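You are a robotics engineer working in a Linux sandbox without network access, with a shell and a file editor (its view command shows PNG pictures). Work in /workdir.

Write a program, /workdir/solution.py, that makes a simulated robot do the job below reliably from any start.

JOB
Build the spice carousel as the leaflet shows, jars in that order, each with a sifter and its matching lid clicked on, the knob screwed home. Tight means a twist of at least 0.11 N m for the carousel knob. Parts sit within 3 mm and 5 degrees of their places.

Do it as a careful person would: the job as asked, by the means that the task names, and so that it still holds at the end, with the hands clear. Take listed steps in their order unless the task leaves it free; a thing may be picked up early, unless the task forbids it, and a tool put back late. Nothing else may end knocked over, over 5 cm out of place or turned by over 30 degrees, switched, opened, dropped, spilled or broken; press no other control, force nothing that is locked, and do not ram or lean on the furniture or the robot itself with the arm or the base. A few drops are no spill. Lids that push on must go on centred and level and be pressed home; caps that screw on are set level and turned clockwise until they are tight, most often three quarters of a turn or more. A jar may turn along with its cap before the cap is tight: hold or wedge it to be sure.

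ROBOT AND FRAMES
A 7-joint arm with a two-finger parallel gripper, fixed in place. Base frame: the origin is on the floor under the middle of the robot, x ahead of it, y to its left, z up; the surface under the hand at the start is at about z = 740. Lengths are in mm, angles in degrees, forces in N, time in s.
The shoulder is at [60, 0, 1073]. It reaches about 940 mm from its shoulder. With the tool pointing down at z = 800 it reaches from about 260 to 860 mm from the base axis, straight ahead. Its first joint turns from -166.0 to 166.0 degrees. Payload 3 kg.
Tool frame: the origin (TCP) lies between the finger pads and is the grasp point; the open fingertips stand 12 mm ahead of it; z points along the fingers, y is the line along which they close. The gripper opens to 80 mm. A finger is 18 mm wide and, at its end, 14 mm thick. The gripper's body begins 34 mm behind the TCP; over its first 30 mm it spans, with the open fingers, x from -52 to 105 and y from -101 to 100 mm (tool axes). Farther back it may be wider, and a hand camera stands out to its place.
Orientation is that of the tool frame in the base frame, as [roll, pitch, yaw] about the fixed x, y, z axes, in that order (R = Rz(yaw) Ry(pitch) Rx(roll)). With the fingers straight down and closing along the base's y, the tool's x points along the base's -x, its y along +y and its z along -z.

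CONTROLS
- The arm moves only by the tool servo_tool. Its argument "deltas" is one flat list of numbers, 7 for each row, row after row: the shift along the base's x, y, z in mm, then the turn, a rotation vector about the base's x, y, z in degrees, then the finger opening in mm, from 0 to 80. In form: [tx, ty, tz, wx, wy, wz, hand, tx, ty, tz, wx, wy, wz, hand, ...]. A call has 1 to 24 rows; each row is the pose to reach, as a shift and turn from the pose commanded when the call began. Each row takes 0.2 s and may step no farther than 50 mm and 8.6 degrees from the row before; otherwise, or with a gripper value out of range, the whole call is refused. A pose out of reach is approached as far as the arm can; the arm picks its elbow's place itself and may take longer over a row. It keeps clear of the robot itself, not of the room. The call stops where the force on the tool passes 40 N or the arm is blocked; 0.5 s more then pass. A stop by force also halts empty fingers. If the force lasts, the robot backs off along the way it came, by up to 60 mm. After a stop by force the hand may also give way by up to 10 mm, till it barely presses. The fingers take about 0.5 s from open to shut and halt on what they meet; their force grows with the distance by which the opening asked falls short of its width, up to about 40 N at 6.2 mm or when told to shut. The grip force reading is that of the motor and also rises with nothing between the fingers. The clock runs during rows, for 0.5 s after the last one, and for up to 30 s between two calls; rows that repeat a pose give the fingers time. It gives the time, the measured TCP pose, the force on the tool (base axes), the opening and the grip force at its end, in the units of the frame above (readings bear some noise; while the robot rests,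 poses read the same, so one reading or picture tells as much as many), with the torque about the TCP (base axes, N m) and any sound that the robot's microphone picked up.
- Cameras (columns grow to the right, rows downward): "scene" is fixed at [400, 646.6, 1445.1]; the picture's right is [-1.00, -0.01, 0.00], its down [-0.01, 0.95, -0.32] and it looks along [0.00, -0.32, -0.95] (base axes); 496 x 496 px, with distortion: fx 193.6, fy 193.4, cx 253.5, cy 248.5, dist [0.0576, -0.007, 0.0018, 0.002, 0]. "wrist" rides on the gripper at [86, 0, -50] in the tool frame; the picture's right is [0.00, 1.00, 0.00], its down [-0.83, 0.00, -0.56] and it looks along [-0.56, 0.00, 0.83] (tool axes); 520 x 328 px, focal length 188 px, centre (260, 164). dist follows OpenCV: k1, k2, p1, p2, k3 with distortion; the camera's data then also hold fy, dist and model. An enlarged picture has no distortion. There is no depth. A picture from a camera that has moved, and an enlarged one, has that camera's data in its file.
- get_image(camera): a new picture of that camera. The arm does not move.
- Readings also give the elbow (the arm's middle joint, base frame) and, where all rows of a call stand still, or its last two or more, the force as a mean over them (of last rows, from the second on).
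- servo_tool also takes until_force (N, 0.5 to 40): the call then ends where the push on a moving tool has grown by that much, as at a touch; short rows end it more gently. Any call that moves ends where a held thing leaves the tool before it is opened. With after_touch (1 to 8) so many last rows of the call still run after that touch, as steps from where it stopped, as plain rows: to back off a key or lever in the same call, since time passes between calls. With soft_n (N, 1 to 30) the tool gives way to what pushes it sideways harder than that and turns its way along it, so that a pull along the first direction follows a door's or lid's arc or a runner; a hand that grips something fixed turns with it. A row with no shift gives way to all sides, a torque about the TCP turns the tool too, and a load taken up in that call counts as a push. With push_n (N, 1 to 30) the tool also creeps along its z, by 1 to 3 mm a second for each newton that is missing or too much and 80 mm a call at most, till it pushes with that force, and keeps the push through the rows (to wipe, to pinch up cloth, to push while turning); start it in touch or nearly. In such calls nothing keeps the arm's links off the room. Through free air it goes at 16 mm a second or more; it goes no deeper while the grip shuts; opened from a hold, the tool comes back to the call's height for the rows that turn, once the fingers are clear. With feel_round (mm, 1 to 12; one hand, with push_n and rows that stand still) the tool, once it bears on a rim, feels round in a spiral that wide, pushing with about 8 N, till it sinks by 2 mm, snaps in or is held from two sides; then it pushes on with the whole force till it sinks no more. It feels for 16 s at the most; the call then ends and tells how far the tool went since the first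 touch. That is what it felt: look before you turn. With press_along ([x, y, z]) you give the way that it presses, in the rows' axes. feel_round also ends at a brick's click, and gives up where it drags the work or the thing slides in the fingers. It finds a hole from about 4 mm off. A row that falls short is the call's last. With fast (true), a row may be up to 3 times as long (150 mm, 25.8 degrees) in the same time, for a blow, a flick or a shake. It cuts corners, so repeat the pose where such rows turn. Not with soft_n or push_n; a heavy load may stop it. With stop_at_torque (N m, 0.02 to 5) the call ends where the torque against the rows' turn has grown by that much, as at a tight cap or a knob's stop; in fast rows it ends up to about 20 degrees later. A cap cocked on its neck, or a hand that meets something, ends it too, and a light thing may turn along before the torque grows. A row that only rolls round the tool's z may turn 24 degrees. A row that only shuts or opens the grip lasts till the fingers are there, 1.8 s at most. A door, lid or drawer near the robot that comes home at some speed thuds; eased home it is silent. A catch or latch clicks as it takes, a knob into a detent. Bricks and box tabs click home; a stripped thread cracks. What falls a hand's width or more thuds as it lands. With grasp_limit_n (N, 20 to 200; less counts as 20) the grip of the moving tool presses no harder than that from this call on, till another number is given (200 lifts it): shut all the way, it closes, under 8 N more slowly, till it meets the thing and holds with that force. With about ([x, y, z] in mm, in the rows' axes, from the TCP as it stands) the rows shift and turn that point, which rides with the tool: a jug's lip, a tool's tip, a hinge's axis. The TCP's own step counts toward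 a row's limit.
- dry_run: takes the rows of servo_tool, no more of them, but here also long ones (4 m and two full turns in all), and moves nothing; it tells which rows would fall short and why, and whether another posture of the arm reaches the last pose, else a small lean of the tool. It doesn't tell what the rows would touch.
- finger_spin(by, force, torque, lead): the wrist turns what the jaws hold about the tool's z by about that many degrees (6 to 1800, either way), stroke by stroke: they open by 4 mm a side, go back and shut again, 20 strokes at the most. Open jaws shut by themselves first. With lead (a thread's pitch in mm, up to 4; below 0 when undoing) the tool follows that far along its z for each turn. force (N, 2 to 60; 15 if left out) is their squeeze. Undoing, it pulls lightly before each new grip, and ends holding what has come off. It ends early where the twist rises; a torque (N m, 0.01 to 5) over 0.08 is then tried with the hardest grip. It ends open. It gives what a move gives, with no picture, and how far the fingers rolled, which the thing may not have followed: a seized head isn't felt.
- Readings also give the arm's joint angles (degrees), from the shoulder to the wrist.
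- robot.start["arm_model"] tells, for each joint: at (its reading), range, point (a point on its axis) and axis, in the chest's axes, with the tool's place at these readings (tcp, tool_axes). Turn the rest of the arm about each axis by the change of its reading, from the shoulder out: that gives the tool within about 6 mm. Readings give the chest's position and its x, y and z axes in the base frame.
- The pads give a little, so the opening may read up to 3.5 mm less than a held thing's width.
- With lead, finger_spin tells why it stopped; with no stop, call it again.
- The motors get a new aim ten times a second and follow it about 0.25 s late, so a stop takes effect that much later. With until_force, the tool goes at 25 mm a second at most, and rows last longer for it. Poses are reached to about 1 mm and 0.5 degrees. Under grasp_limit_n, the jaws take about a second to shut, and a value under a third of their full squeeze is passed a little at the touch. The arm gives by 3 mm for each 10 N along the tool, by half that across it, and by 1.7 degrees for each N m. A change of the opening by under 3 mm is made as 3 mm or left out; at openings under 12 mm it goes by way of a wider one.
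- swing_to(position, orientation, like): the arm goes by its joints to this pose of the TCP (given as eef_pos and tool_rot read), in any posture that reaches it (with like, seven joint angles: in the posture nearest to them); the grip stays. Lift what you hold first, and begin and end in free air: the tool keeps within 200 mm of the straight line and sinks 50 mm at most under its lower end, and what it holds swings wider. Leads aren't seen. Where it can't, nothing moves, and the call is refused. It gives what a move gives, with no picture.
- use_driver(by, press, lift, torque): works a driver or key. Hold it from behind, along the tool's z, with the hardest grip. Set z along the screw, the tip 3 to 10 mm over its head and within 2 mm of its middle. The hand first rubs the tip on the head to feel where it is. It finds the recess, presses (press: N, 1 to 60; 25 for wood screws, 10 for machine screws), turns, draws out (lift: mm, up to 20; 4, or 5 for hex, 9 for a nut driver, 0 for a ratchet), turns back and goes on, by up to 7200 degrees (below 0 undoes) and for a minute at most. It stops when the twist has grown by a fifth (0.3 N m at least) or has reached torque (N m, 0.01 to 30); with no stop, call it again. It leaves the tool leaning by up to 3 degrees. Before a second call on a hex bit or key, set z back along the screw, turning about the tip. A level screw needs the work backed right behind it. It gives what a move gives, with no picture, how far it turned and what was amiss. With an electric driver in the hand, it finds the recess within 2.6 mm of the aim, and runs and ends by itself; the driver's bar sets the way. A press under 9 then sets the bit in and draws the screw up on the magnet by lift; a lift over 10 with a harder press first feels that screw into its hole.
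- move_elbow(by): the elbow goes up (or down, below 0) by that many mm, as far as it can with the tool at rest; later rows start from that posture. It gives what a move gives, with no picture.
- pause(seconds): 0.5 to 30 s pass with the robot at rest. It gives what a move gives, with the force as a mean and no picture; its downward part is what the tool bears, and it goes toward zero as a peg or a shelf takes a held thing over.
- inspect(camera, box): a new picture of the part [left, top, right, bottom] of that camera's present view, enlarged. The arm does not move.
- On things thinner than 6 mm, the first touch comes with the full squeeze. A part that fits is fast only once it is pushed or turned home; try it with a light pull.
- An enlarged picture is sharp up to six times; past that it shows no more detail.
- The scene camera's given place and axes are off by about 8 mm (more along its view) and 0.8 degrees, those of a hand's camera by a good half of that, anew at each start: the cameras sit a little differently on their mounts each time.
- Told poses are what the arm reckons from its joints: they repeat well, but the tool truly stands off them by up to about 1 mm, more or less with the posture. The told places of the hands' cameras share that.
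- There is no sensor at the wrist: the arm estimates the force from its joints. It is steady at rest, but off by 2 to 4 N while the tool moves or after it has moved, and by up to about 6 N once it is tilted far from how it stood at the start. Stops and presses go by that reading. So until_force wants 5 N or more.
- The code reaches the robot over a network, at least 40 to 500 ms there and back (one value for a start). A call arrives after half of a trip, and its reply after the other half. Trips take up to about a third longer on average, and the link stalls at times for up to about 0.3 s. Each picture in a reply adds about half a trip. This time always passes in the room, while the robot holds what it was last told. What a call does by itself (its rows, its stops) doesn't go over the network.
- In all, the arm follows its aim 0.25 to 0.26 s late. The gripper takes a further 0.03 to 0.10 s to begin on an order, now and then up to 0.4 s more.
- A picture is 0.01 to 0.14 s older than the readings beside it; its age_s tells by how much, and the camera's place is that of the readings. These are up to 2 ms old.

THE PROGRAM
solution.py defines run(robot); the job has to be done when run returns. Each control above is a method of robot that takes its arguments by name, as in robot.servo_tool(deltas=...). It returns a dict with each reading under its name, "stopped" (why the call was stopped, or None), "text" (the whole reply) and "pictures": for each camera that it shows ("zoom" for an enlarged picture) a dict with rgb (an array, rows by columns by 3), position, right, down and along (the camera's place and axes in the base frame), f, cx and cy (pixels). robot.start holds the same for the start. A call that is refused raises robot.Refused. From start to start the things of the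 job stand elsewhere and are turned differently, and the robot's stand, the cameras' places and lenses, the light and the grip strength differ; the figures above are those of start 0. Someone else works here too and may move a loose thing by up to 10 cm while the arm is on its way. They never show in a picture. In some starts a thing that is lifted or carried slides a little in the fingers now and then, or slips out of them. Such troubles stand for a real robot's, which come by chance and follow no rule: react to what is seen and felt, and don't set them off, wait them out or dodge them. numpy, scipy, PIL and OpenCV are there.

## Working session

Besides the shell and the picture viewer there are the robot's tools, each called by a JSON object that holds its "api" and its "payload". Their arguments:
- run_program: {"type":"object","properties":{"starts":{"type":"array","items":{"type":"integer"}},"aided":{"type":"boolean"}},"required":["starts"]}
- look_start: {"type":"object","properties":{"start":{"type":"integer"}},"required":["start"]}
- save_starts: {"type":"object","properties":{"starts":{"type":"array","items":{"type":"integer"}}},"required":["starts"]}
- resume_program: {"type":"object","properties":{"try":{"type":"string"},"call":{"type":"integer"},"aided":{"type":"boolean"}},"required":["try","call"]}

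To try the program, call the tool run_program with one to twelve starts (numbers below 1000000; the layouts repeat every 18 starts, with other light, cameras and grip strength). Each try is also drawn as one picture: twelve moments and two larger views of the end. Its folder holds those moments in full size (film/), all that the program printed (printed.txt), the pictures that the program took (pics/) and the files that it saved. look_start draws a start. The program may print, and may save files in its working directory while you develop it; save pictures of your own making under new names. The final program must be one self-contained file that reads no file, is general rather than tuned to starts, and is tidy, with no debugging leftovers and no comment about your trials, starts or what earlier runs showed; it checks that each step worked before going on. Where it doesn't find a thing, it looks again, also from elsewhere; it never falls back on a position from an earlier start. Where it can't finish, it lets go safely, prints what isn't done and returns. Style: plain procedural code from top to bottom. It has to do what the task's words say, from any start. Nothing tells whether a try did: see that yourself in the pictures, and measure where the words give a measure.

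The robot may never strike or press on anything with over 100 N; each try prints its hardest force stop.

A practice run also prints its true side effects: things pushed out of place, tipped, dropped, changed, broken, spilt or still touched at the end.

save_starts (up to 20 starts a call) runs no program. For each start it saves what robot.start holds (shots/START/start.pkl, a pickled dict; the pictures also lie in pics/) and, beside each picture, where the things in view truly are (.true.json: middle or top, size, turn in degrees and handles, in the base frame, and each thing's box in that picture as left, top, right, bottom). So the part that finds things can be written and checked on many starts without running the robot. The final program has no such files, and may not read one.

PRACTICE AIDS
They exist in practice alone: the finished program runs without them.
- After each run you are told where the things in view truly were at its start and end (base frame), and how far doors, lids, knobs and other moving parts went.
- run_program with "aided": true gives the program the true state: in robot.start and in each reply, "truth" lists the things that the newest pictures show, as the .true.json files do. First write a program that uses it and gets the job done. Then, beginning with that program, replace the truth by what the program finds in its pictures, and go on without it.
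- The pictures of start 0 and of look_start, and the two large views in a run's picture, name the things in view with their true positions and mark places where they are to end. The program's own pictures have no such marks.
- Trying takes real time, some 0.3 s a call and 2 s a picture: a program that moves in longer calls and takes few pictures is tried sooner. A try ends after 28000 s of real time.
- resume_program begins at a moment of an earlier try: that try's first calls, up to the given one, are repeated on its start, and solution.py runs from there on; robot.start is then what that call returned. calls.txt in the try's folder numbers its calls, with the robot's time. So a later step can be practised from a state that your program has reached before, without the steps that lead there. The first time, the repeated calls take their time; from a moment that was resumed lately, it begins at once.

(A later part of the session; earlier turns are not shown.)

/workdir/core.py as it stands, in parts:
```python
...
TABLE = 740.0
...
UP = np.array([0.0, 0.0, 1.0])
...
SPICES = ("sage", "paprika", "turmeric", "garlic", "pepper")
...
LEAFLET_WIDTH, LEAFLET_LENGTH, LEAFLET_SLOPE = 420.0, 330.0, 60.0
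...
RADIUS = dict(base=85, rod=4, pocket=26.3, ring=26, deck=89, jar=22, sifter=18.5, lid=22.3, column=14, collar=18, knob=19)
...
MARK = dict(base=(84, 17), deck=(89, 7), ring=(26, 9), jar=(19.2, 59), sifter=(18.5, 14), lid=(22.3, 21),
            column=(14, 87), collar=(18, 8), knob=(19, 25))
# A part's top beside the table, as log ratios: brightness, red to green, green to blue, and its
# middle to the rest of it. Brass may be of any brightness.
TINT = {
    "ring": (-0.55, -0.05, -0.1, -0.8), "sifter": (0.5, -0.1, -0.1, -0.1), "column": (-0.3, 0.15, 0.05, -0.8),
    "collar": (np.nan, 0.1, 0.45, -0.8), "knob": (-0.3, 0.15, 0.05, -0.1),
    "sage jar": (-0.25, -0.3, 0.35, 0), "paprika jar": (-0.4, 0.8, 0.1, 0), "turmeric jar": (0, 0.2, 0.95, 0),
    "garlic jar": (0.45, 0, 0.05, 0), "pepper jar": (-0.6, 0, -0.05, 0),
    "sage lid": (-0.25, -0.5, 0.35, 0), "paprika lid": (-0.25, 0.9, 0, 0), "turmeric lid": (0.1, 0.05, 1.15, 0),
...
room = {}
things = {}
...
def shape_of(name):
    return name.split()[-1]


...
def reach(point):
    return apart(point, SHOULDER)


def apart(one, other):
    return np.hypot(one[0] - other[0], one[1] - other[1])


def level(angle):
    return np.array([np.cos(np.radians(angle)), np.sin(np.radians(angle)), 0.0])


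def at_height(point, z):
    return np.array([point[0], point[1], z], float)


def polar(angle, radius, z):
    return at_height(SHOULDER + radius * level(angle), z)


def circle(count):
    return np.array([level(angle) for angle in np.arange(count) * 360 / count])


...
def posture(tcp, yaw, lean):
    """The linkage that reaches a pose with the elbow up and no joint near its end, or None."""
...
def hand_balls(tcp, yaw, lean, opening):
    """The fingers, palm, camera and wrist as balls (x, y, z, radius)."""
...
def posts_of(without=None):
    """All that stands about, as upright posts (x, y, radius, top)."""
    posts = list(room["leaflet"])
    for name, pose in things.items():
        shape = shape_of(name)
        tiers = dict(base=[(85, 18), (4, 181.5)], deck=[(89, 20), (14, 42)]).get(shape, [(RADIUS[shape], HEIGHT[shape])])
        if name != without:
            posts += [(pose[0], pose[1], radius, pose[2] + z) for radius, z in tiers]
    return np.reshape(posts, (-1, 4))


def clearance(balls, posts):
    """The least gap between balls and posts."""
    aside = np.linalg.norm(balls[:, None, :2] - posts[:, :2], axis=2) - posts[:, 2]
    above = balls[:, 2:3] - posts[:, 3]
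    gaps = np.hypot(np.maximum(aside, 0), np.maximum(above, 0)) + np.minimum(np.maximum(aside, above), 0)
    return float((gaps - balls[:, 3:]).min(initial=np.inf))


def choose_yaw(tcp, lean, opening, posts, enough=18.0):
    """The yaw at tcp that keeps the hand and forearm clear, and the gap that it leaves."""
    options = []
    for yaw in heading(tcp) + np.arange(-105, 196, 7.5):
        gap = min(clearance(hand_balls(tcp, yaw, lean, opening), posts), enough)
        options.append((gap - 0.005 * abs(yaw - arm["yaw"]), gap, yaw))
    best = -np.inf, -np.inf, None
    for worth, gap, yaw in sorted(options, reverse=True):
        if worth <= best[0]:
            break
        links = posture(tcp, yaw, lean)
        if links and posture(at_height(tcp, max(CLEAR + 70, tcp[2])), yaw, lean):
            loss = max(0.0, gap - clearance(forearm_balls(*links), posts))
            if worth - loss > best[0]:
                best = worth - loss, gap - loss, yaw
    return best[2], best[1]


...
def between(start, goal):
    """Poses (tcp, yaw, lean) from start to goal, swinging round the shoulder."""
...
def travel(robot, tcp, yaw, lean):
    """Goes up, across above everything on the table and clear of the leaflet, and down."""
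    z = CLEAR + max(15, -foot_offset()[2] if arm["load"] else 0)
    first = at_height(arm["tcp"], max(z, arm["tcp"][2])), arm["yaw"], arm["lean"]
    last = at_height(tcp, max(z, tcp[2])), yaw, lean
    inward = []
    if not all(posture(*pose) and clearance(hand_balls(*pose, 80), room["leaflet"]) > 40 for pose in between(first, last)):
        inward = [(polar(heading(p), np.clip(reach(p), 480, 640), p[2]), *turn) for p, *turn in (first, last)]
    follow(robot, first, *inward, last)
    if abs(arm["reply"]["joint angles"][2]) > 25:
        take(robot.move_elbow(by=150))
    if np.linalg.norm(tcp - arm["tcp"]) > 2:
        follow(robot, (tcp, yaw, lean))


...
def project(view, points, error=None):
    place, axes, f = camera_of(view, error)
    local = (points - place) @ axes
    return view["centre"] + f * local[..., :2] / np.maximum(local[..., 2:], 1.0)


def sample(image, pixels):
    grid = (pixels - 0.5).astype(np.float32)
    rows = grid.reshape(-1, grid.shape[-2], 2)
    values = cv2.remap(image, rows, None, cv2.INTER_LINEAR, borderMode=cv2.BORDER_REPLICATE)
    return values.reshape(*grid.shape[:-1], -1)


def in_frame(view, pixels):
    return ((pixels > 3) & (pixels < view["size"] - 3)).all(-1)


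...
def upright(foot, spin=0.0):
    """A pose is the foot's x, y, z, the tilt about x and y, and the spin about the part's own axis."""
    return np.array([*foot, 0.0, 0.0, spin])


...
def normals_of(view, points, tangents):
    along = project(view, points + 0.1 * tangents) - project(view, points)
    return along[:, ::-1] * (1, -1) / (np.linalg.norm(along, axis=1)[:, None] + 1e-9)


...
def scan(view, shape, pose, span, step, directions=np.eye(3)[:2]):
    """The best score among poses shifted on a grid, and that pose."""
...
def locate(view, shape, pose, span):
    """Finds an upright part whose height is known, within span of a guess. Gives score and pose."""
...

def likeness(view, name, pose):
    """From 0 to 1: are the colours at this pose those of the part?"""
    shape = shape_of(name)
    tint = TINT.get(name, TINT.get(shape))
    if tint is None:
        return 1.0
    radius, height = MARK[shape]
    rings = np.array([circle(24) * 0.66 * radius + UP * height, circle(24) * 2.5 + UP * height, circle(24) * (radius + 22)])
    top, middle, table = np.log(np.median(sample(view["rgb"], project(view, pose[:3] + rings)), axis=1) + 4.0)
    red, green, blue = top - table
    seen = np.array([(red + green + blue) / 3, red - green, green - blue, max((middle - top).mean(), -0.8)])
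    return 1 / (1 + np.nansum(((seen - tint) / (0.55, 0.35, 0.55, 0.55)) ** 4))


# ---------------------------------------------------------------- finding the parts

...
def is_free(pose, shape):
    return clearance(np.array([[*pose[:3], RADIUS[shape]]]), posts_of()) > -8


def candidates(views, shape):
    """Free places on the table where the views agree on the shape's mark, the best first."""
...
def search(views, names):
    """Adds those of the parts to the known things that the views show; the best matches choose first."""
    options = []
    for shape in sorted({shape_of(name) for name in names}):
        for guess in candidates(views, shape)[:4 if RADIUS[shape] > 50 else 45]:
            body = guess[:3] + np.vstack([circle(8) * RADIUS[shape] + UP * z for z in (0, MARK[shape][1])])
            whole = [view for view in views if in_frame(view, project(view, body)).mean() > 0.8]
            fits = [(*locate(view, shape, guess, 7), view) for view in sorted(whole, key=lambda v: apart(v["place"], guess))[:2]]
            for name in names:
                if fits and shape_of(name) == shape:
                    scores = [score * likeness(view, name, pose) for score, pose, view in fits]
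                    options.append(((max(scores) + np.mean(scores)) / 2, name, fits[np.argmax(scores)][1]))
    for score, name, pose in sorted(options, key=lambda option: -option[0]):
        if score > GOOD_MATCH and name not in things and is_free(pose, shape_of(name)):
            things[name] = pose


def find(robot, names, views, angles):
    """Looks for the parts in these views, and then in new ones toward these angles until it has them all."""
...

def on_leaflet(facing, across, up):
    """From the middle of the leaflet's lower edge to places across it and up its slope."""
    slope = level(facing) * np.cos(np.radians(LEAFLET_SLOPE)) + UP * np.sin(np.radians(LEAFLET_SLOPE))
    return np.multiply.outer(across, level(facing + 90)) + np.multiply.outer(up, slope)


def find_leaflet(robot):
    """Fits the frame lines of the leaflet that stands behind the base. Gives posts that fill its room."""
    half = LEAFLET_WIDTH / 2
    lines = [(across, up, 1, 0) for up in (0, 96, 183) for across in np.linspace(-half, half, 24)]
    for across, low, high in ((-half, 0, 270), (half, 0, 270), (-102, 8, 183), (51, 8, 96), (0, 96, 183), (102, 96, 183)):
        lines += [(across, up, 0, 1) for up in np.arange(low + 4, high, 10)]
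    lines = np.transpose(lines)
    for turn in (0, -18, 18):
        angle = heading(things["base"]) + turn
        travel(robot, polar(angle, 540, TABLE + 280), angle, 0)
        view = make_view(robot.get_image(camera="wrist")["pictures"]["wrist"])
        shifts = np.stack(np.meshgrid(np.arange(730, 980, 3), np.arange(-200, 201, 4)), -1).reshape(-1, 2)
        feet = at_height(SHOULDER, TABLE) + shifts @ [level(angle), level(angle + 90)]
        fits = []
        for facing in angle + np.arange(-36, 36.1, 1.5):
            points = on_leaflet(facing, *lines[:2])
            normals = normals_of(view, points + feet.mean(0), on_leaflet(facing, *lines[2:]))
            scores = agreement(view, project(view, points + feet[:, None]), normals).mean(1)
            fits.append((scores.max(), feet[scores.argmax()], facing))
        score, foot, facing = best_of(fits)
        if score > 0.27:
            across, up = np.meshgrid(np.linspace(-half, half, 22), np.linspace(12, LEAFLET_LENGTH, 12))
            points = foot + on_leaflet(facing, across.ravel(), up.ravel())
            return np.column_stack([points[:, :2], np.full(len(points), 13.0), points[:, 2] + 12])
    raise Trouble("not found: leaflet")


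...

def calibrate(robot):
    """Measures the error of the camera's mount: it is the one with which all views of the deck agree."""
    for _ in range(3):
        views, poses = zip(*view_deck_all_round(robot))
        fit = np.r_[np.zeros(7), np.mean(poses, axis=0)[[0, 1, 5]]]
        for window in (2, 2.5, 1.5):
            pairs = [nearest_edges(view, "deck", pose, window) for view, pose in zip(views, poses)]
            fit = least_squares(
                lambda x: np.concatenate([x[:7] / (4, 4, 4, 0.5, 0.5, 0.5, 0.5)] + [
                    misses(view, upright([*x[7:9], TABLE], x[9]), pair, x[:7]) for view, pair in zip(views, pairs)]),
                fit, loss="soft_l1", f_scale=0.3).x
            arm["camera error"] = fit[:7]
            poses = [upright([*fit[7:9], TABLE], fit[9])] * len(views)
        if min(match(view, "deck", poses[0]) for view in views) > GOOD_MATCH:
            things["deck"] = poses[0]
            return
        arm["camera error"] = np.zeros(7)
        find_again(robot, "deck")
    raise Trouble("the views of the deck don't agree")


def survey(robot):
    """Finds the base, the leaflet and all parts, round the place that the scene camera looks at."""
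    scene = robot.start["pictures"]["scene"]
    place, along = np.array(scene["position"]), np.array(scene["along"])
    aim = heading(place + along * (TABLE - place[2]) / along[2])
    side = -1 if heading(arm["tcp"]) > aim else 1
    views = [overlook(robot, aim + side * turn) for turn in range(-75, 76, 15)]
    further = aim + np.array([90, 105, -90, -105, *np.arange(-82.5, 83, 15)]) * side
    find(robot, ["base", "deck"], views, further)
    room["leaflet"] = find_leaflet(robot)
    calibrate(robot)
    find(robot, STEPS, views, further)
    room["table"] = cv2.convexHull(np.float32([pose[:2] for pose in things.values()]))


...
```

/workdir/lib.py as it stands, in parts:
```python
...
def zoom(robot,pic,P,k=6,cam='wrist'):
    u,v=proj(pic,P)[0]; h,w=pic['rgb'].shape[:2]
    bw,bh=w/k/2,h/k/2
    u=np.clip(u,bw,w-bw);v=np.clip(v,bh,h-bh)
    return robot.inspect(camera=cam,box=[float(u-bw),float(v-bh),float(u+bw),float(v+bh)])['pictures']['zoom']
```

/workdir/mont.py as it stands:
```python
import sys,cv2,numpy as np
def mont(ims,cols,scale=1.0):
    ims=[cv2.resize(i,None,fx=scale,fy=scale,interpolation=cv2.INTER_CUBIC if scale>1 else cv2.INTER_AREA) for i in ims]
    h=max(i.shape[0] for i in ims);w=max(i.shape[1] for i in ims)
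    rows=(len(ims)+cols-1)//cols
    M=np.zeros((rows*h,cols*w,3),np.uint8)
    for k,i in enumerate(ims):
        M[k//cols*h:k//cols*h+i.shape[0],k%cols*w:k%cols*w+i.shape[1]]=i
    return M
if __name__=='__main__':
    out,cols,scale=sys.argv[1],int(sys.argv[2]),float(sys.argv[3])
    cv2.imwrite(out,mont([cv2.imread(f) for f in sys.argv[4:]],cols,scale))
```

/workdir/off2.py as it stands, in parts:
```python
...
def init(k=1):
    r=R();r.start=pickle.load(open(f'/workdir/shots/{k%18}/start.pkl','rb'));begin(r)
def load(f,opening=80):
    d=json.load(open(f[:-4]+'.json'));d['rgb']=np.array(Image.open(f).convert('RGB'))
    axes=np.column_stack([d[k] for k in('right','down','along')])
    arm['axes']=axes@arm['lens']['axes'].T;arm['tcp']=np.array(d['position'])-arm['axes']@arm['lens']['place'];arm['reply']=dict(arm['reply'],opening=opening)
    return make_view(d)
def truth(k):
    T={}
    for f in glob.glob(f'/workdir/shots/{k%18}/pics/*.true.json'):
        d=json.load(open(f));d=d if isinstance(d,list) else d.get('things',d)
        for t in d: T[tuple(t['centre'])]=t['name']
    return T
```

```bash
    things[name] = upright(at_height(arm["tcp"] + foot_offset(), spot[2]), arm["load"]["spin"] + yaw)
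    let_go(robot, shape)


def nearer_spot(name):
    """A free place among the parts where the held one can be gripped anew with the lean that it needs."""
    shape, posts = shape_of(name), posts_of(name)
    spots = [polar(heading(things[name]) + turn, radius, TABLE) for turn in range(-60, 61, 3) for radius in range(480, 741, 20)]
    spots = [spot for spot in spots if cv2.pointPolygonTest(room["table"], (spot[0], spot[1]), False) > 0]
    spots.sort(key=lambda spot: 0.05 * apart(spot, things[name]) - min(55, clearance(np.array([[*spot, RADIUS[shape]]]), posts)))
    for spot in spots[:25]:
        if all(choose_yaw(spot + UP * hold_height(shape, lean), lean, spread(shape), posts)[1] > 10
               for lean in (arm["load"]["lean"], LEAN[shape])):
            return spot
    raise Trouble(f"no room to set the {name} down")


def fetch(robot, name):
    """Takes a part with the lean that mounting it needs; one that stands far off is first brought nearer."""
    for _ in range(3):
        pick(robot, name)
        if arm["load"]["lean"] == LEAN[shape_of(name)]:
            return
        set_down(robot, name, nearer_spot(name))
    raise Trouble(f"no fitting grip on the {name}")


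def free_hand(robot, name):
    """After a mishap: puts back what the hand still holds, and goes up."""
    shift(robot, np.zeros(3))
    if arm["load"] and holding(shape_of(name)):
        return set_down(robot, name, things[name][:3])
    if arm["load"]:
        things[name] = upright(at_height(arm["tcp"], TABLE))
    arm["load"], arm["grip"] = None, arm["reply"]["opening"]
    rise(robot)


# ---------------------------------------------------------------- mounting

def seat_of(name):
    """The pose of a part in the carousel."""
    shape, spin = shape_of(name), things["deck"][5]
    foot = at_height(things["base"], TABLE + SEAT[shape])
    if shape in ONTO:
        foot += POCKET_CIRCLE * level(spin + 72 * SPICES.index(name.split()[0]))
    return upright(foot, spin)


def move_carousel(centre, spin):
    """Takes note of where the carousel is and how its deck is turned, with all that is on it."""
    things["base"] = upright(at_height(centre, TABLE))
    if "deck" in room["mounted"]:
        things["deck"][5] = spin
    for name in room["mounted"]:
        things[name] = seat_of(name)


def find_carousel(robot):
    top = "deck" if "deck" in room["mounted"] else "base"
    for turn in (0, -10, 10):
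        score, pose = locate(overlook(robot, heading(things[top]) + turn), top, things[top], 115)
        if score > 0.7 * GOOD_MATCH:
            return move_carousel(pose, pose[5])
    raise Trouble("not found: carousel")


def measure_load(robot, shape):
    """Sees how the part sits in the fingers, and turns the hand until the part is level."""
    for _ in range(3):
        if not holding(shape):
            raise Trouble("it slipped out")
        ahead, side, foot = level(arm["yaw"]), level(arm["yaw"] + 90), foot_offset()
        spin = arm["load"]["spin"] + arm["yaw"]
        view = look(robot, shape, upright(arm["tcp"] + foot), 11)
        guesses = [np.r_[arm["tcp"] + Rotation.from_rotvec(tilt * side, degrees=True).apply(foot), tilt * side[:2], spin]
                   for tilt in range(-12, 13, 3)]
        pose = best_of(scan(view, shape, guess, 9, 0.45, np.array([ahead, UP])) for guess in guesses)[1]
        score, pose = refine(view, shape, pose, [5, 5, 3, 3, 3, 3 * (shape == "deck")], (5, 3, 2, 1.5))
        if score < GOOD_MATCH:
            break
        arm["load"]["foot"] = (pose[:3] - arm["tcp"]) @ arm["axes"]
        tilt = pose[3:5] @ side[:2]
        if abs(tilt) < 2:
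            return
        arm["load"]["lean"] = arm["lean"] - tilt
        follow(robot, (arm["tcp"], arm["yaw"], arm["load"]["lean"]))
    raise Trouble("it sits badly in the fingers")


def line_up(robot, name):
    """Brings the held part's foot just above what it goes onto, measuring both in pictures from one place."""
    shape, seat = shape_of(name), seat_of(name)
    target = ONTO.get(shape, "rod")
    goal = upright(at_height(seat, TABLE + SEAT[target]))
    hold, lean = -foot_offset()[2], arm["load"]["lean"]
    posts = np.array([post for post in posts_of(name) if apart(post, seat) > 8 or post[2] > 30])
    lowest = at_height(seat, max(seat[2] + hold, LOWEST_ON_ROD))
    yaw, gap = choose_yaw(lowest, lean, WIDTH[shape] + 9, posts, 12)
    if gap < -2:
        raise Trouble("the hand can't get at its place")
    aside = RADIUS[shape] + (-10 if shape == "knob" else 25)
    travel(robot, at_height(seat, CLEAR + 6 + hold) + level(yaw) * aside, yaw, lean)
    measure_load(robot, shape)

    score, found = locate(look(robot, target, goal, 10), target, goal, 7)
    if score < GOOD_MATCH:
        raise Trouble(f"the {target} isn't where it was")
    if target == "rod":
        move_carousel(found, things["deck"][5])
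    else:
        turn = np.cross(goal[:3] - things["base"][:3], found[:3] - goal[:3])[2] / POCKET_CIRCLE ** 2
        move_carousel(things["base"], things["deck"][5] + np.degrees(turn))
    over = found[:3] + UP * (HEIGHT[target] + 5) - foot_offset()
    shift(robot, at_height(over, arm["tcp"][2]) - arm["tcp"], rest=0)
    shift(robot, over + UP * 3 - arm["tcp"], step=25)
    shift(robot, over - arm["tcp"])


def lower(robot, shape):
    """Lowers the part onto its seat, or as far down the rod as the hand can go. Feels round where it catches."""
    rest = TABLE + SEAT[shape] + THREAD_LENGTH * (shape == "knob")
    floor = max(rest - foot_offset()[2] - 1.5, LOWEST_ON_ROD)
    for _ in range(3):
        if not holding(shape):
            raise Trouble("it slipped out")
        above = touch_down(robot, max(floor, arm["tcp"][2] - 20))
        if above < 2 and arm["tcp"][2] > floor + 2:
            touch_down(robot, floor, step=5, force=9)
        if arm["tcp"][2] < floor + 4.5:
            return
        shift(robot, np.zeros(3), rest=3, push_n=8, feel_round=3, press_along=[0, 0, -1])
    raise Trouble("it doesn't go on")


def click_lid(robot):
    """Presses the held lid, harder each time, until it snaps on."""
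    for force in (20, 28, 35):
        if not arm["snapped"]:
            touch_down(robot, arm["tcp"][2] - 25, step=1.5, force=force)
    if not arm["snapped"]:
        raise Trouble("it doesn't click on")


def screw_knob(robot):
    """Turns the knob down its thread until it is tight."""
    for _ in range(5):
        reply = take(robot.finger_spin(by=720, force=15, torque=KNOB_TORQUE, lead=THREAD_PITCH))
        if "torque" in (reply["stopped"] or ""):
            return
    raise Trouble("it doesn't get tight")


def put_on(robot, name):
    shape = shape_of(name)
    fetch(robot, name)
    arm["snapped"] = False
    line_up(robot, name)
    lower(robot, shape)
    if shape == "lid":
        click_lid(robot)
    if shape == "knob":
        screw_knob(robot)
    things[name] = upright(at_height(seat_of(name), TABLE + SEAT[shape]), arm["load"]["spin"] + arm["yaw"])
    let_go(robot, shape)


def in_place(robot, name):
    """Looks whether the part sits in its place."""
    shape, seat = shape_of(name), seat_of(name)
    tcp = at_height(seat, max(CLEAR + 15, seat[2] + HOLD[shape] + 70))
    yaw, _ = choose_yaw(tcp, LEAN[shape], 80, posts_of(name))
    arm["grip"] = 80.0
    travel(robot, tcp, yaw, LEAN[shape])
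    score, pose = locate(look(robot, shape, seat, 10), shape, seat, 5)
    if score < GOOD_MATCH or apart(pose, seat) > 3:
        return False
    things[name] = pose
    return True


def mount(robot, name):
    for _ in range(5):
        try:
            put_on(robot, name)
            if in_place(robot, name):
                return room["mounted"].append(name)
            print(f"{name}: it isn't in its place")
        except Trouble as trouble:
            print(f"{name}: {trouble}")
            free_hand(robot, name)
        find_carousel(robot)
    raise Trouble(f"the {name} can't be mounted")


def begin(robot):
    things.clear()
    room.update(leaflet=np.zeros((0, 4)), mounted=[])
    arm.update(grip=80.0, load=None, snapped=False)
    take(robot.start)
    view = make_view(robot.start["pictures"]["wrist"])
    arm["lens"] = dict(f=view["f"], centre=view["centre"], size=view["size"],
                       place=(view["place"] - arm["tcp"]) @ arm["axes"], axes=arm["axes"].T @ view["axes"])
    arm["camera error"] = np.zeros(7)
    arm["model"] = {key: np.array(value) for key, value in robot.start["arm_model"].items()}


def run(robot):
    begin(robot)
    try:
        survey(robot)
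        for name in STEPS:
            mount(robot, name)
        shift(robot, UP * 80)
        print("The carousel is built.")
    except (Trouble, robot.Refused) as trouble:
        left = [name for name in STEPS if name not in room["mounted"]]
        print(f"Stopped: {trouble}. Not done: {', '.join(left)}.")
        if left:
            free_hand(robot, left[0])
EOF
cat > off2.py <<'EOF'
import pickle,json,glob,re,time,sys
from PIL import Image
exec(open('/workdir/core.py').read())
class R: pass
def init(k=1):
    r=R();r.start=pickle.load(open(f'/workdir/shots/{k%18}/start.pkl','rb'));begin(r)
def load(f,opening=80):
    d=json.load(open(f[:-4]+'.json'));d['rgb']=np.array(Image.open(f).convert('RGB'))
    axes=np.column_stack([d[k] for k in('right','down','along')])
    arm['axes']=axes@arm['lens']['axes'].T;arm['tcp']=np.array(d['position'])-arm['axes']@arm['lens']['place'];arm['reply']=dict(arm['reply'],opening=opening)
    return make_view(d)
def truth(k):
    T={}
    for f in glob.glob(f'/workdir/shots/{k%18}/pics/*.true.json'):
        d=json.load(open(f));d=d if isinstance(d,list) else d.get('things',d)
        for t in d: T[tuple(t['centre'])]=t['name']
    return T
EOF
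cat > d6.py <<'EOF'
exec(open('off2.py').read())
L=json.load(open('leaf.json'));LIDS=json.load(open('lids.json'))
for k in map(int,sys.argv[1:]):
    d=glob.glob(f'runs/03[89]_start{18+k}')[0];init(k);T=truth(k)
    views=[load(f) for f in sorted(glob.glob(d+'/pics/*zoom.png'))]
    t=time.time();search(views,['base','deck'])
    if str(k) in L:
        across, up = np.meshgrid(np.linspace(-210, 210, 22), np.linspace(12, LEAFLET_LENGTH, 12))
        points = np.array(L[str(k)][:3]) + on_leaflet(L[str(k)][3], across.ravel(), up.ravel())
        room['leaflet']=np.column_stack([points[:, :2], np.full(len(points), 13.0), points[:, 2] + 12])
    search(views,[n for n in STEPS if n not in things])
    s=''
    for n in ['base']+STEPS:
        if n not in things: s+=f' MISSING {n};';continue
        sh=shape_of(n)
        c=[q for q,m in T.items() if m.endswith(sh) and (sh!='jar' or n.split()[0] in m)] if sh!='lid' else LIDS[str(k)]
        e=min(apart(q,things[n]) for q in c)
        if e>9: s+=f' WRONG {n} {things[n][:2].round()} {e:.0f};'
    t1=time.time()-t;t=time.time();p=''
    room["table"] = cv2.convexHull(np.float32([pose[:2] for pose in things.values()]))
    for n in STEPS:
        if n not in things: continue
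        try:
            yaw,lean=plan_grip(n,things[n][:3]);sh=shape_of(n)
            gap=choose_yaw(things[n][:3]+UP*hold_height(sh,lean),lean,spread(sh),posts_of(n))[1]
            if lean!=LEAN[sh] or gap<8: p+=f' [{n} r{reach(things[n]):.0f} lean{lean} gap{gap:.0f}'
            if lean!=LEAN[sh]:
                arm['load']=dict(lean=lean);sp=nearer_spot(n);p+=f' ->r{reach(sp):.0f} d{apart(sp,things[n]):.0f}'
        except Trouble as e: p+=f' !!{e} r{reach(things[n]):.0f}'
        things.pop(n)
    print(k,round(t1),s,'|',round(time.time()-t),p,flush=True)
EOF
export OMP_NUM_THREADS=1; (python3 d6.py 0 1 2 3 4 5 6 7 8 > v/o1.txt 2>&1 &  python3 d6.py 9 10 11 12 13 14 15 16 17 > v/o2.txt 2>&1; wait); cat v/o1.txt v/o2.txt
```

```text
0 20  WRONG turmeric jar [840. 198.] 91; | 6  [turmeric jar r805 lean25 gap3
1 20  | 5  [paprika jar r892 lean38 gap18 ->r740 d152 [garlic sifter r727 lean25 gap7
2 17  | 5  [turmeric sifter r877 lean32 gap18 ->r740 d137
3 19  | 5  [ring r858 lean38 gap7 !!the hand can't get at the garlic sifter r862
4 18  | 6  [sage jar r883 lean32 gap18 ->r720 d183 [garlic sifter r749 lean25 gap5 [knob r805 lean25 gap18 ->r740 d137
5 19  | 4 
6 18  WRONG sage jar [809. 266.] 10; WRONG garlic jar [907. 164.] 9; WRONG pepper sifter [650. 520.] 10; WRONG collar [-13. 728.] 11; | 4 
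7 18  WRONG knob [648. 695.] 691; | 8  !!the hand can't get at the garlic jar r905 [pepper lid r874 lean32 gap18 ->r740 d134 !!the hand can't get at the knob r910
8 17  MISSING paprika jar; | 4  [pepper jar r769 lean44 gap13 ->r720 d200 [garlic sifter r775 lean38 gap15 ->r740 d35
9 19  | 5  !!the hand can't get at the sage jar r905
10 19  MISSING pepper jar; WRONG knob [781. 251.] 101; | 5  [pepper sifter r882 lean38 gap18 ->r740 d142
11 17  MISSING ring; MISSING deck; WRONG garlic jar [666. 226.] 9; WRONG pepper jar [382. 573.] 603; WRONG turmeric sifter [535. 623.] 9; WRONG pepper sifter [899. 123.] 9; MISSING column; WRONG knob [322. 532.] 203; | 2 
12 17  MISSING turmeric jar; WRONG pepper sifter [ 850. -352.] 10; WRONG turmeric lid [ 711. -220.] 96; WRONG column [822. 225.] 9; | 3 
13 18  WRONG sage jar [ 805. -385.] 10; WRONG paprika jar [ 694. -418.] 9; WRONG pepper sifter [ 899. -207.] 9; WRONG knob [744. 275.] 10; | 3 
14 19  WRONG ring [753. 247.] 9; WRONG paprika jar [ 585. -487.] 10; WRONG garlic jar [ 642. -384.] 10; WRONG pepper jar [ 690. -548.] 11; WRONG column [ 799. -187.] 10; WRONG collar [660. 482.] 9; WRONG knob [844. 390.] 13; | 5  !!the hand can't get at the turmeric lid r742 [knob r876 lean32 gap18 ->r740 d136
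15 19  WRONG knob [657. 741.] 585; | 6  !!the hand can't get at the turmeric sifter r762 !!the hand can't get at the knob r952
16 18  WRONG garlic jar [ 800. -253.] 13; WRONG paprika sifter [ 821. -291.] 119; MISSING turmeric sifter; MISSING garlic sifter; MISSING pepper sifter; | 2 
17 19  | 4  [knob r809 lean25 gap18 ->r740 d69
```

```bash
cd /workdir && cat > d7.py <<'EOF'
exec(open('off2.py').read())
from mont import mont
L=json.load(open('leaf.json'));ims=[]
for k,n in ((0,'turmeric jar'),(7,'knob'),(15,'knob'),(8,'paprika jar'),(10,'pepper jar'),(10,'knob'),(12,'turmeric jar')):
    d=glob.glob(f'runs/03[89]_start{18+k}')[0];init(k);T=truth(k);sh=shape_of(n)
    views=[load(f) for f in sorted(glob.glob(d+'/pics/*zoom.png'))]
    q=upright(at_height([q for q,m in T.items() if m.endswith(sh) and n.split()[0] in m][0],TABLE))
    c=candidates(views,sh);i=int(np.argmin([apart(p,q) for p in c]))
    across, up = np.meshgrid(np.linspace(-210, 210, 22), np.linspace(12, LEAFLET_LENGTH, 12))
    points = np.array(L[str(k)][:3]) + on_leaflet(L[str(k)][3], across.ravel(), up.ravel())
    room['leaflet']=np.column_stack([points[:, :2], np.full(len(points), 13.0), points[:, 2] + 12])
    print(k,n,q[:2],round(reach(q)),'cand',i,round(apart(c[i],q)),'free',is_free(q,sh))
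    for v in sorted(views,key=lambda v:apart(v['place'],q))[:3]:
        s,p=locate(v,sh,q,10);body=q[:3]+np.vstack([circle(8)*RADIUS[sh]+UP*z for z in(0,MARK[sh][1])])
        print('   ',round(s,2),round(likeness(v,n,p),2),(p-q)[:2].round(),in_frame(v,project(v,body)).mean())
        im=v['rgb'][...,::-1].copy();c0=project(v,q[:3]+UP*30)
        ims.append(cv2.getRectSubPix(np.pad(im,((60,60),(60,60),(0,0))),(130,130),tuple(float(x)+60 for x in c0)))
cv2.imwrite('v/a.png',mont(ims,9,1.2))
EOF
python3 d7.py
```

```text
0 turmeric jar [896. 270.] 879 cand 2 4 free True
    0.57 0.67 [-1.  3.] 1.0
    0.55 0.65 [-4.  4.] 1.0
    0.0 0.1 [0. 0.] 0.0
7 knob [768.  14.] 708 cand 13 3 free True
    0.72 1.0 [2. 1.] 1.0
    0.0 0.89 [0. 0.] 0.0
    0.66 1.0 [2. 3.] 1.0
15 knob [867. 195.] 830 cand 13 7 free True
    0.65 0.74 [3. 0.] 1.0
    0.69 0.82 [ 4. -1.] 1.0
    0.0 0.98 [0. 0.] 0.0
8 paprika jar [ 808. -375.] 837 cand 2 5 free True
    0.54 0.42 [3. 3.] 1.0
    0.0 0.04 [4. 6.] 0.1875
    0.5 0.13 [-0.  4.] 0.3125
10 pepper jar [787. 244.] 767 cand 6 5 free True
    0.58 0.96 [-1.  6.] 0.8125
    0.6 0.99 [-1.  5.] 1.0
    0.0 0.29 [0. 0.] 0.0
10 knob [753. 348.] 775 cand 17 5 free True
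    0.66 0.97 [-1.  6.] 1.0
    0.58 0.97 [-1.  4.] 1.0
    0.0 0.95 [0. 0.] 0.0
12 turmeric jar [ 714. -215.] 688 cand 0 7 free True
    0.68 1.0 [-8. -1.] 1.0
    0.0 0.11 [0. 0.] 0.0
    0.52 0.94 [-7.  1.] 1.0
```

View /workdir/v/a.png

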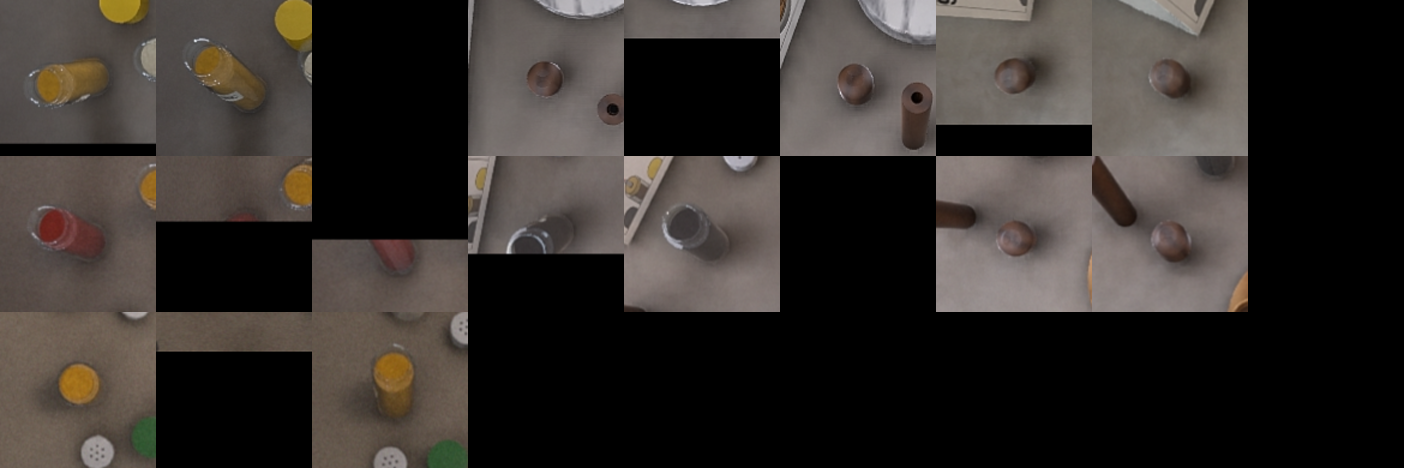

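```bash
cd /workdir && python3 - <<'EOF'
s=open('core.py').read()
a=s.index('def likeness(');b=s.index('# ---------------------------------------------------------------- finding the parts')
s=s[:a]+'''def tone(view, middle, radius):
    """The usual colour along a level circle, in logs: brightness, red to green, green to blue."""
    pixels = project(view, middle + radius * circle(24))
    red, green, blue = np.log(np.median(sample(view["rgb"], pixels), axis=0) + 4.0)
    return np.array([(red + green + blue) / 3, red - green, green - blue])


def likeness(view, name, pose):
    """From 0 to 1: are the colours at this pose those of the part, standing on the base's table?"""
    shape = shape_of(name)
    if shape in ("base", "deck"):
        return 1.0
    tint = np.array(TINT.get(name) or TINT[shape])
    top, middle = (tone(view, pose[:3] + UP * MARK[shape][1], radius) for radius in (9, 2.5))
    table = tone(view, pose[:3], RADIUS[shape] + 22)
    off = np.r_[(top - table - tint[:3]) / ((0.5, 0.15, 0.2) + np.abs(tint[:3]) * (0, 0.4, 0.4)),
                (max(middle[0] - top[0], -0.8) - tint[3]) / 0.55, (table - room["table tone"])[1:] / 0.19]
    return 1 / (1 + np.nansum(off ** 4))


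'''+s[b:]
s=s.replace('''            fits = [(*locate(view, shape, guess, 7), view) for view in sorted(whole, key=lambda v: apart(v["place"], guess))[:2]]
            for name in names:
                if fits and shape_of(name) == shape:
                    scores = [score * likeness(view, name, pose) for score, pose, view in fits]
                    options.append(((max(scores) + np.mean(scores)) / 2, name, fits[np.argmax(scores)][1]))
''','''            whole = sorted(whole, key=lambda view: apart(view["place"], guess))[:2]
            if not whole:
                continue
            pose = locate(whole[0], shape, guess, 6)[1]
            fits = [(*scan(view, shape, pose, 3, 0.75), view) for view in whole]
            for name in [name for name in names if shape_of(name) == shape]:
                scores = [score * likeness(view, name, seen) for score, seen, view in fits]
                options.append(((max(scores) + np.mean(scores)) / 2, name, pose))
''')
s=s.replace('''    find(robot, ["base", "deck"], views, further)
''','''    find(robot, ["base", "deck"], views, further)
    base = things["base"][:3]
    room["table tone"] = tone(min(views, key=lambda view: apart(view["place"], base)), base, 125)
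''')
s=s.replace('''"collar": (np.nan, 0.1, 0.45, -0.8)''','''"collar": (np.nan, np.nan, np.nan, -0.8)''').replace("Brass may be of any brightness.","Brass mirrors the light in any colour.")
open('core.py','w').write(s)
EOF
cat > d8.py <<'EOF'
exec(open('off2.py').read())
L=json.load(open('leaf.json'));LIDS=json.load(open('lids.json'))
F={}
for k in range(18):
    d=glob.glob(f'runs/03[89]_start{18+k}')[0];init(k);T=truth(k)
    views=[load(f) for f in sorted(glob.glob(d+'/pics/*zoom.png'))]
    base=at_height([q for q,n in T.items() if n.endswith('base')][0],TABLE)
    room["table tone"] = tone(min(views, key=lambda view: apart(view["place"], base)), base, 125)
    items=[(n,upright([q[0],q[1],TABLE])) for q,n in T.items() if n.split()[-1] not in('base','deck')]+[('lid',upright([*p,TABLE])) for p in LIDS[str(k)]]
    for n,p in items:
        sh=n.split()[-1];name=n.split()[0]+' jar' if sh=='jar' else sh
        body = p[:3] + np.vstack([circle(8) * RADIUS[sh] + UP * z for z in (0, MARK[sh][1])])
        for v in sorted([v for v in views if in_frame(v, project(v, body)).mean() > 0.8],key=lambda v:apart(v['place'],p))[:2]:
            s,q=locate(v,sh,p,11)
            if sh=='lid': name=max([x+' lid' for x in SPICES],key=lambda m:likeness(v,m,q))
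            top=tone(v,q[:3]+UP*MARK[sh][1],9);table=tone(v,q[:3],RADIUS[sh]+22)
            F.setdefault(name,[]).append([*(top-table),*(table-room['table tone'])[1:],likeness(v,name,q),s])
np.set_printoptions(precision=2,suppress=True,linewidth=200)
for n,f in sorted(F.items()):
    f=np.array(f);print(f'{n:13s}',len(f),'med',np.median(f,0),'min',f.min(0),'max',f.max(0)[:5])
EOF
python3 d8.py
```

```text
collar        34 med [-0.01  0.18  0.76 -0.04 -0.03  1.    0.92] min [-0.6  -0.08 -0.02 -0.11 -0.11  0.82  0.83] max [0.49 0.27 0.9  0.02 0.02]
column        32 med [-0.37  0.16  0.05 -0.   -0.01  0.99  0.85] min [-0.65  0.02 -0.07 -0.07 -0.06  0.59  0.63] max [0.12 0.24 0.15 0.05 0.06]
garlic jar    34 med [ 0.42 -0.02  0.07  0.02  0.02  1.    0.57] min [ 0.35 -0.04  0.04 -0.01 -0.    0.97  0.43] max [0.53 0.   0.11 0.05 0.07]
garlic lid    34 med [ 0.66 -0.06 -0.06  0.02  0.02  1.    0.98] min [ 0.52 -0.08 -0.09 -0.01 -0.01  0.98  0.93] max [ 0.76 -0.04 -0.04  0.05  0.06]
knob          33 med [-0.36  0.16  0.04 -0.03 -0.01  0.99  0.73] min [-0.57  0.07 -0.04 -0.08 -0.09  0.78  0.27] max [-0.16  0.28  0.14  0.04  0.03]
paprika jar   32 med [-0.38  0.78  0.08  0.05  0.01  0.99  0.63] min [-0.48  0.57 -0.01  0.   -0.02  0.87  0.52] max [-0.21  0.89  0.13  0.1   0.08]
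paprika lid   35 med [-0.25  0.92 -0.03  0.03  0.02  0.99  0.94] min [-0.44  0.68 -0.1   0.01 -0.01  0.87  0.86] max [0.05 1.13 0.02 0.06 0.06]
pepper jar    34 med [-0.55 -0.01 -0.05  0.01  0.01  1.    0.56] min [-0.68 -0.05 -0.08 -0.03 -0.02  0.69  0.43] max [-0.19  0.03 -0.02  0.06  0.08]
pepper lid    35 med [-0.6  -0.06 -0.12  0.02  0.01  0.99  0.9 ] min [-0.8  -0.09 -0.15 -0.   -0.    0.8   0.69] max [-0.15  0.02  0.    0.05  0.06]
ring          33 med [-0.7  -0.07 -0.11 -0.03 -0.04  0.94  0.91] min [-0.84 -0.12 -0.15 -0.12 -0.09  0.67  0.69] max [-0.13  0.01 -0.07  0.    0.01]
sage jar      31 med [-0.24 -0.27  0.37  0.01  0.02  1.    0.54] min [-0.34 -0.3   0.14 -0.07 -0.02  0.73  0.44] max [-0.09 -0.14  0.42  0.04  0.13]
sage lid      35 med [-0.29 -0.57  0.36 -0.    0.01  0.99  0.89] min [-0.39 -0.67  0.2  -0.04 -0.02  0.86  0.73] max [-0.03 -0.31  0.43  0.03  0.07]
sifter        169 med [ 0.5  -0.09 -0.11  0.01  0.01  1.    0.93] min [ 0.37 -0.12 -0.18 -0.05 -0.06  0.96  0.83] max [ 0.6  -0.05 -0.09  0.06  0.08]
turmeric jar  32 med [-0.02  0.21  1.    0.02  0.05  0.98  0.65] min [-0.09  0.18  0.55 -0.02  0.01  0.8   0.52] max [0.2  0.25 1.15 0.05 0.12]
turmeric lid  34 med [0.12 0.09 1.09 0.02 0.02 0.99 0.96] min [-0.04 -0.03  0.76 -0.    0.    0.89  0.88] max [0.23 0.11 1.49 0.04 0.05]
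```

```bash
cd /workdir && python3 - <<'EOF'
s=open('d6.py').read()
s=s.replace("    if str(k) in L:","    base=things['base'][:3];room['table tone'] = tone(min(views, key=lambda view: apart(view['place'], base)), base, 125)\n    if str(k) in L:")
s=s.replace("        if e>9:","        if e<=15: things[n][:2]=min(c,key=lambda q:apart(q,things[n]))[:2]\n        if e>15:")
open('d6.py','w').write(s)
EOF
export OMP_NUM_THREADS=1; (python3 d6.py 0 1 2 3 4 5 6 7 8 > v/o1.txt 2>&1 &  python3 d6.py 9 10 11 12 13 14 15 16 17 > v/o2.txt 2>&1; wait); cat v/o1.txt v/o2.txt
```

```text
0 15  | 6  [turmeric jar r879 lean32 gap18 ->r560 d327
1 14  | 5  [paprika jar r894 lean38 gap18 ->r740 d154 [garlic sifter r727 lean25 gap7
2 13  | 4  [sage sifter r875 lean32 gap18 ->r740 d135
3 14  | 4  !!the hand can't get at the pepper sifter r862
4 15  | 7  [sage jar r884 lean32 gap18 ->r740 d167 [turmeric sifter r751 lean25 gap4 [knob r806 lean25 gap18 ->r740 d138
5 15  | 3 
6 15  | 4  [paprika sifter r795 lean50 gap5 ->r740 d68
7 15  | 6  !!the hand can't get at the garlic jar r903 [pepper lid r873 lean32 gap18 ->r740 d133
8 14  | 5  [pepper jar r768 lean44 gap13 ->r720 d200 [garlic sifter r774 lean38 gap15 ->r740 d52
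9 15  | 5  !!the hand can't get at the sage jar r901
10 14  | 5  [pepper sifter r882 lean38 gap18 ->r740 d142
11 14  MISSING ring; MISSING deck; MISSING column; | 2 
12 12  | 5  [pepper sifter r874 lean32 gap18 ->r740 d159 [knob r796 lean25 gap18 ->r740 d56
13 15  | 3  [pepper sifter r871 lean32 gap18 ->r740 d156
14 15  | 6  [turmeric lid r742 lean50 gap1 ->r720 d154 [knob r884 lean38 gap18 ->r740 d144
15 14  | 5  !!the hand can't get at the garlic sifter r760 [knob r830 lean32 gap12 ->r740 d90
16 14  WRONG paprika sifter [ 821. -291.] 119; MISSING turmeric sifter; MISSING garlic sifter; MISSING pepper sifter; | 2 
17 14  | 4  [knob r810 lean25 gap18 ->r740 d70
```

```bash
cd /workdir && python3 - <<'EOF'
s=open('core.py').read()
s=s.replace('''    posts = list(room["leaflet"])
''','''    posts = []
''').replace('"""All that stands about, as upright posts (x, y, radius, top)."""','"""The known things as upright posts (x, y, radius, top)."""')
a=s.index('def clearance(');b=s.index('def choose_yaw(')
s=s[:a]+'''def leaflet_axes(facing):
    """Across the leaflet, up its slope, and out of its face."""
    slope = level(facing) * np.cos(np.radians(LEAFLET_SLOPE)) + UP * np.sin(np.radians(LEAFLET_SLOPE))
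    return np.array([level(facing + 90), slope, np.cross(slope, level(facing + 90))])


def clearance(balls, posts):
    """The least gap between balls and posts or the leaflet."""
    aside = np.linalg.norm(balls[:, None, :2] - posts[:, :2], axis=2) - posts[:, 2]
    above = balls[:, 2:3] - posts[:, 3]
    gaps = np.hypot(np.maximum(aside, 0), np.maximum(above, 0)) + np.minimum(np.maximum(aside, above), 0)
    gaps = gaps.min(1, initial=np.inf)
    if room["leaflet"]:
        foot, axes = room["leaflet"]
        across, up, front = axes @ (balls[:, :3] - foot).T
        out = np.array([np.abs(across) - LEAFLET_WIDTH / 2, up - LEAFLET_LENGTH, front]) - 5
        gaps = np.minimum(gaps, np.linalg.norm(np.maximum(out, 0), axis=0) + np.minimum(out.max(0), 0))
    return float((gaps - balls[:, 3]).min())


'''+s[b:]
s=s.replace('''    if not all(posture(*pose) and clearance(hand_balls(*pose, 80), room["leaflet"]) > 40 for pose in between(first, last)):''',
'''    if not all(posture(*pose) and clearance(hand_balls(*pose, 80), np.zeros((0, 4))) > 40 for pose in between(first, last)):''')
a=s.index('def on_leaflet(');b=s.index('def find_leaflet(')
s=s[:a]+s[b:]
s=s.replace('''Gives posts that fill its room."""''','''Gives its lower edge's middle and its axes."""''')
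s=s.replace('''    lines = np.transpose(lines)
''','''    lines = np.array(lines)
''')
s=s.replace('''            points = on_leaflet(facing, *lines[:2])
            normals = normals_of(view, points + feet.mean(0), on_leaflet(facing, *lines[2:]))
''','''            points, tangents = (part @ leaflet_axes(facing)[:2] for part in (lines[:, :2], lines[:, 2:]))
            normals = normals_of(view, points + feet.mean(0), tangents)
''')
s=s.replace('''            across, up = np.meshgrid(np.linspace(-half, half, 22), np.linspace(12, LEAFLET_LENGTH, 12))
            points = foot + on_leaflet(facing, across.ravel(), up.ravel())
            return np.column_stack([points[:, :2], np.full(len(points), 13.0), points[:, 2] + 12])
''','''            return foot, leaflet_axes(facing)
''')
s=s.replace('''    room["leaflet"] = find_leaflet(robot)
    calibrate(robot)
''','''    calibrate(robot)
    room["leaflet"] = find_leaflet(robot)
''').replace("leaflet=np.zeros((0, 4))","leaflet=None")
open('core.py','w').write(s)
s=open('d6.py').read()
a=s.index("        across, up");b=s.index("    search(views,[n for")
s=s[:a]+"        room['leaflet']=np.array(L[str(k)][:3]),leaflet_axes(L[str(k)][3])\n"+s[b:]
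s=s.replace("    t1=time","    pickle.dump((dict(things),dict(room)),open(f'v/lay{k}.pkl','wb'))\n    t1=time")
open('d6.py','w').write(s)
EOF
cat > d9.py <<'EOF'
exec(open('off2.py').read())
print([pickle.load(open(f'shots/{k}/start.pkl','rb'))['chest position'] for k in range(18)])
init(7);print(leaflet_axes(0).round(2))
for z in (756,798,812):
    print(z,[(lean,max([r for r in range(770,940) if posture(polar(0,r,z),180,lean)],default=0)) for lean in (0,25,32,38,44,50,56,62,70,80)])
EOF
python3 d9.py; export OMP_NUM_THREADS=1; (python3 d6.py 0 1 2 3 4 5 6 7 8 > v/o1.txt 2>&1 &  python3 d6.py 9 10 11 12 13 14 15 16 17 > v/o2.txt 2>&1; wait); cat v/o1.txt v/o2.txt
```

```text
[[0.0, -0.1, 1073.2], [0.0, -0.1, 1072.8], [0.0, -0.1, 1073.0], [-0.2, 0.1, 1073.1], [0.1, -0.1, 1072.8], [-0.1, 0.1, 1073.0], [-0.1, -0.1, 1073.0], [0.0, 0.0, 1073.0], [0.1, -0.0, 1072.9], [0.0, -0.0, 1072.9], [-0.1, 0.1, 1073.1], [0.0, -0.1, 1073.0], [0.2, 0.0, 1072.8], [-0.1, -0.1, 1072.9], [0.1, 0.0, 1073.0], [-0.0, -0.1, 1072.9], [-0.1, 0.1, 1073.0], [0.1, -0.1, 1073.3]]
[[ 0.    1.    0.  ]
 [ 0.5   0.    0.87]
 [-0.87  0.    0.5 ]]
756 [(0, 798), (25, 866), (32, 878), (38, 884), (44, 888), (50, 887), (56, 881), (62, 870), (70, 0), (80, 0)]
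798 [(0, 803), (25, 874), (32, 887), (38, 896), (44, 900), (50, 902), (56, 900), (62, 894), (70, 878), (80, 0)]
812 [(0, 804), (25, 877), (32, 890), (38, 899), (44, 904), (50, 906), (56, 905), (62, 900), (70, 886), (80, 0)]
0 14  | 3  [turmeric jar r879 lean32 gap18 ->r560 d327
1 14  | 3  [paprika jar r894 lean38 gap18 ->r740 d154
2 13  | 2  [sage sifter r875 lean32 gap18 ->r740 d135
3 13  | 2  !!the hand can't get at the pepper sifter r862
4 14  | 4  [sage jar r884 lean32 gap18 ->r740 d167 [turmeric sifter r751 lean25 gap4 [knob r806 lean25 gap18 ->r740 d138
5 15  | 1 
6 14  | 2 
7 13  | 4  !!the hand can't get at the garlic jar r903 [pepper lid r873 lean32 gap18 ->r740 d133
8 13  | 2  [garlic sifter r774 lean38 gap15 ->r720 d67
9 15  | 3  !!the hand can't get at the sage jar r901
10 15  | 3  [pepper sifter r882 lean38 gap18 ->r740 d142
11 15  MISSING ring; MISSING deck; MISSING column; | 2 
12 12  | 2  [pepper sifter r874 lean32 gap18 ->r740 d159 [knob r796 lean25 gap18 ->r740 d56
13 15  | 3  [pepper sifter r871 lean32 gap18 ->r740 d156
14 14  | 3  [turmeric lid r742 lean50 gap2 ->r720 d154 [knob r884 lean38 gap18 ->r740 d144
15 14  | 2  [garlic sifter r760 lean44 gap2 ->r740 d119 [knob r830 lean25 gap12 ->r740 d90
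16 13  WRONG paprika sifter [ 821. -291.] 119; MISSING turmeric sifter; MISSING garlic sifter; MISSING pepper sifter; | 2 
17 14  | 2  [knob r810 lean25 gap18 ->r740 d70
```

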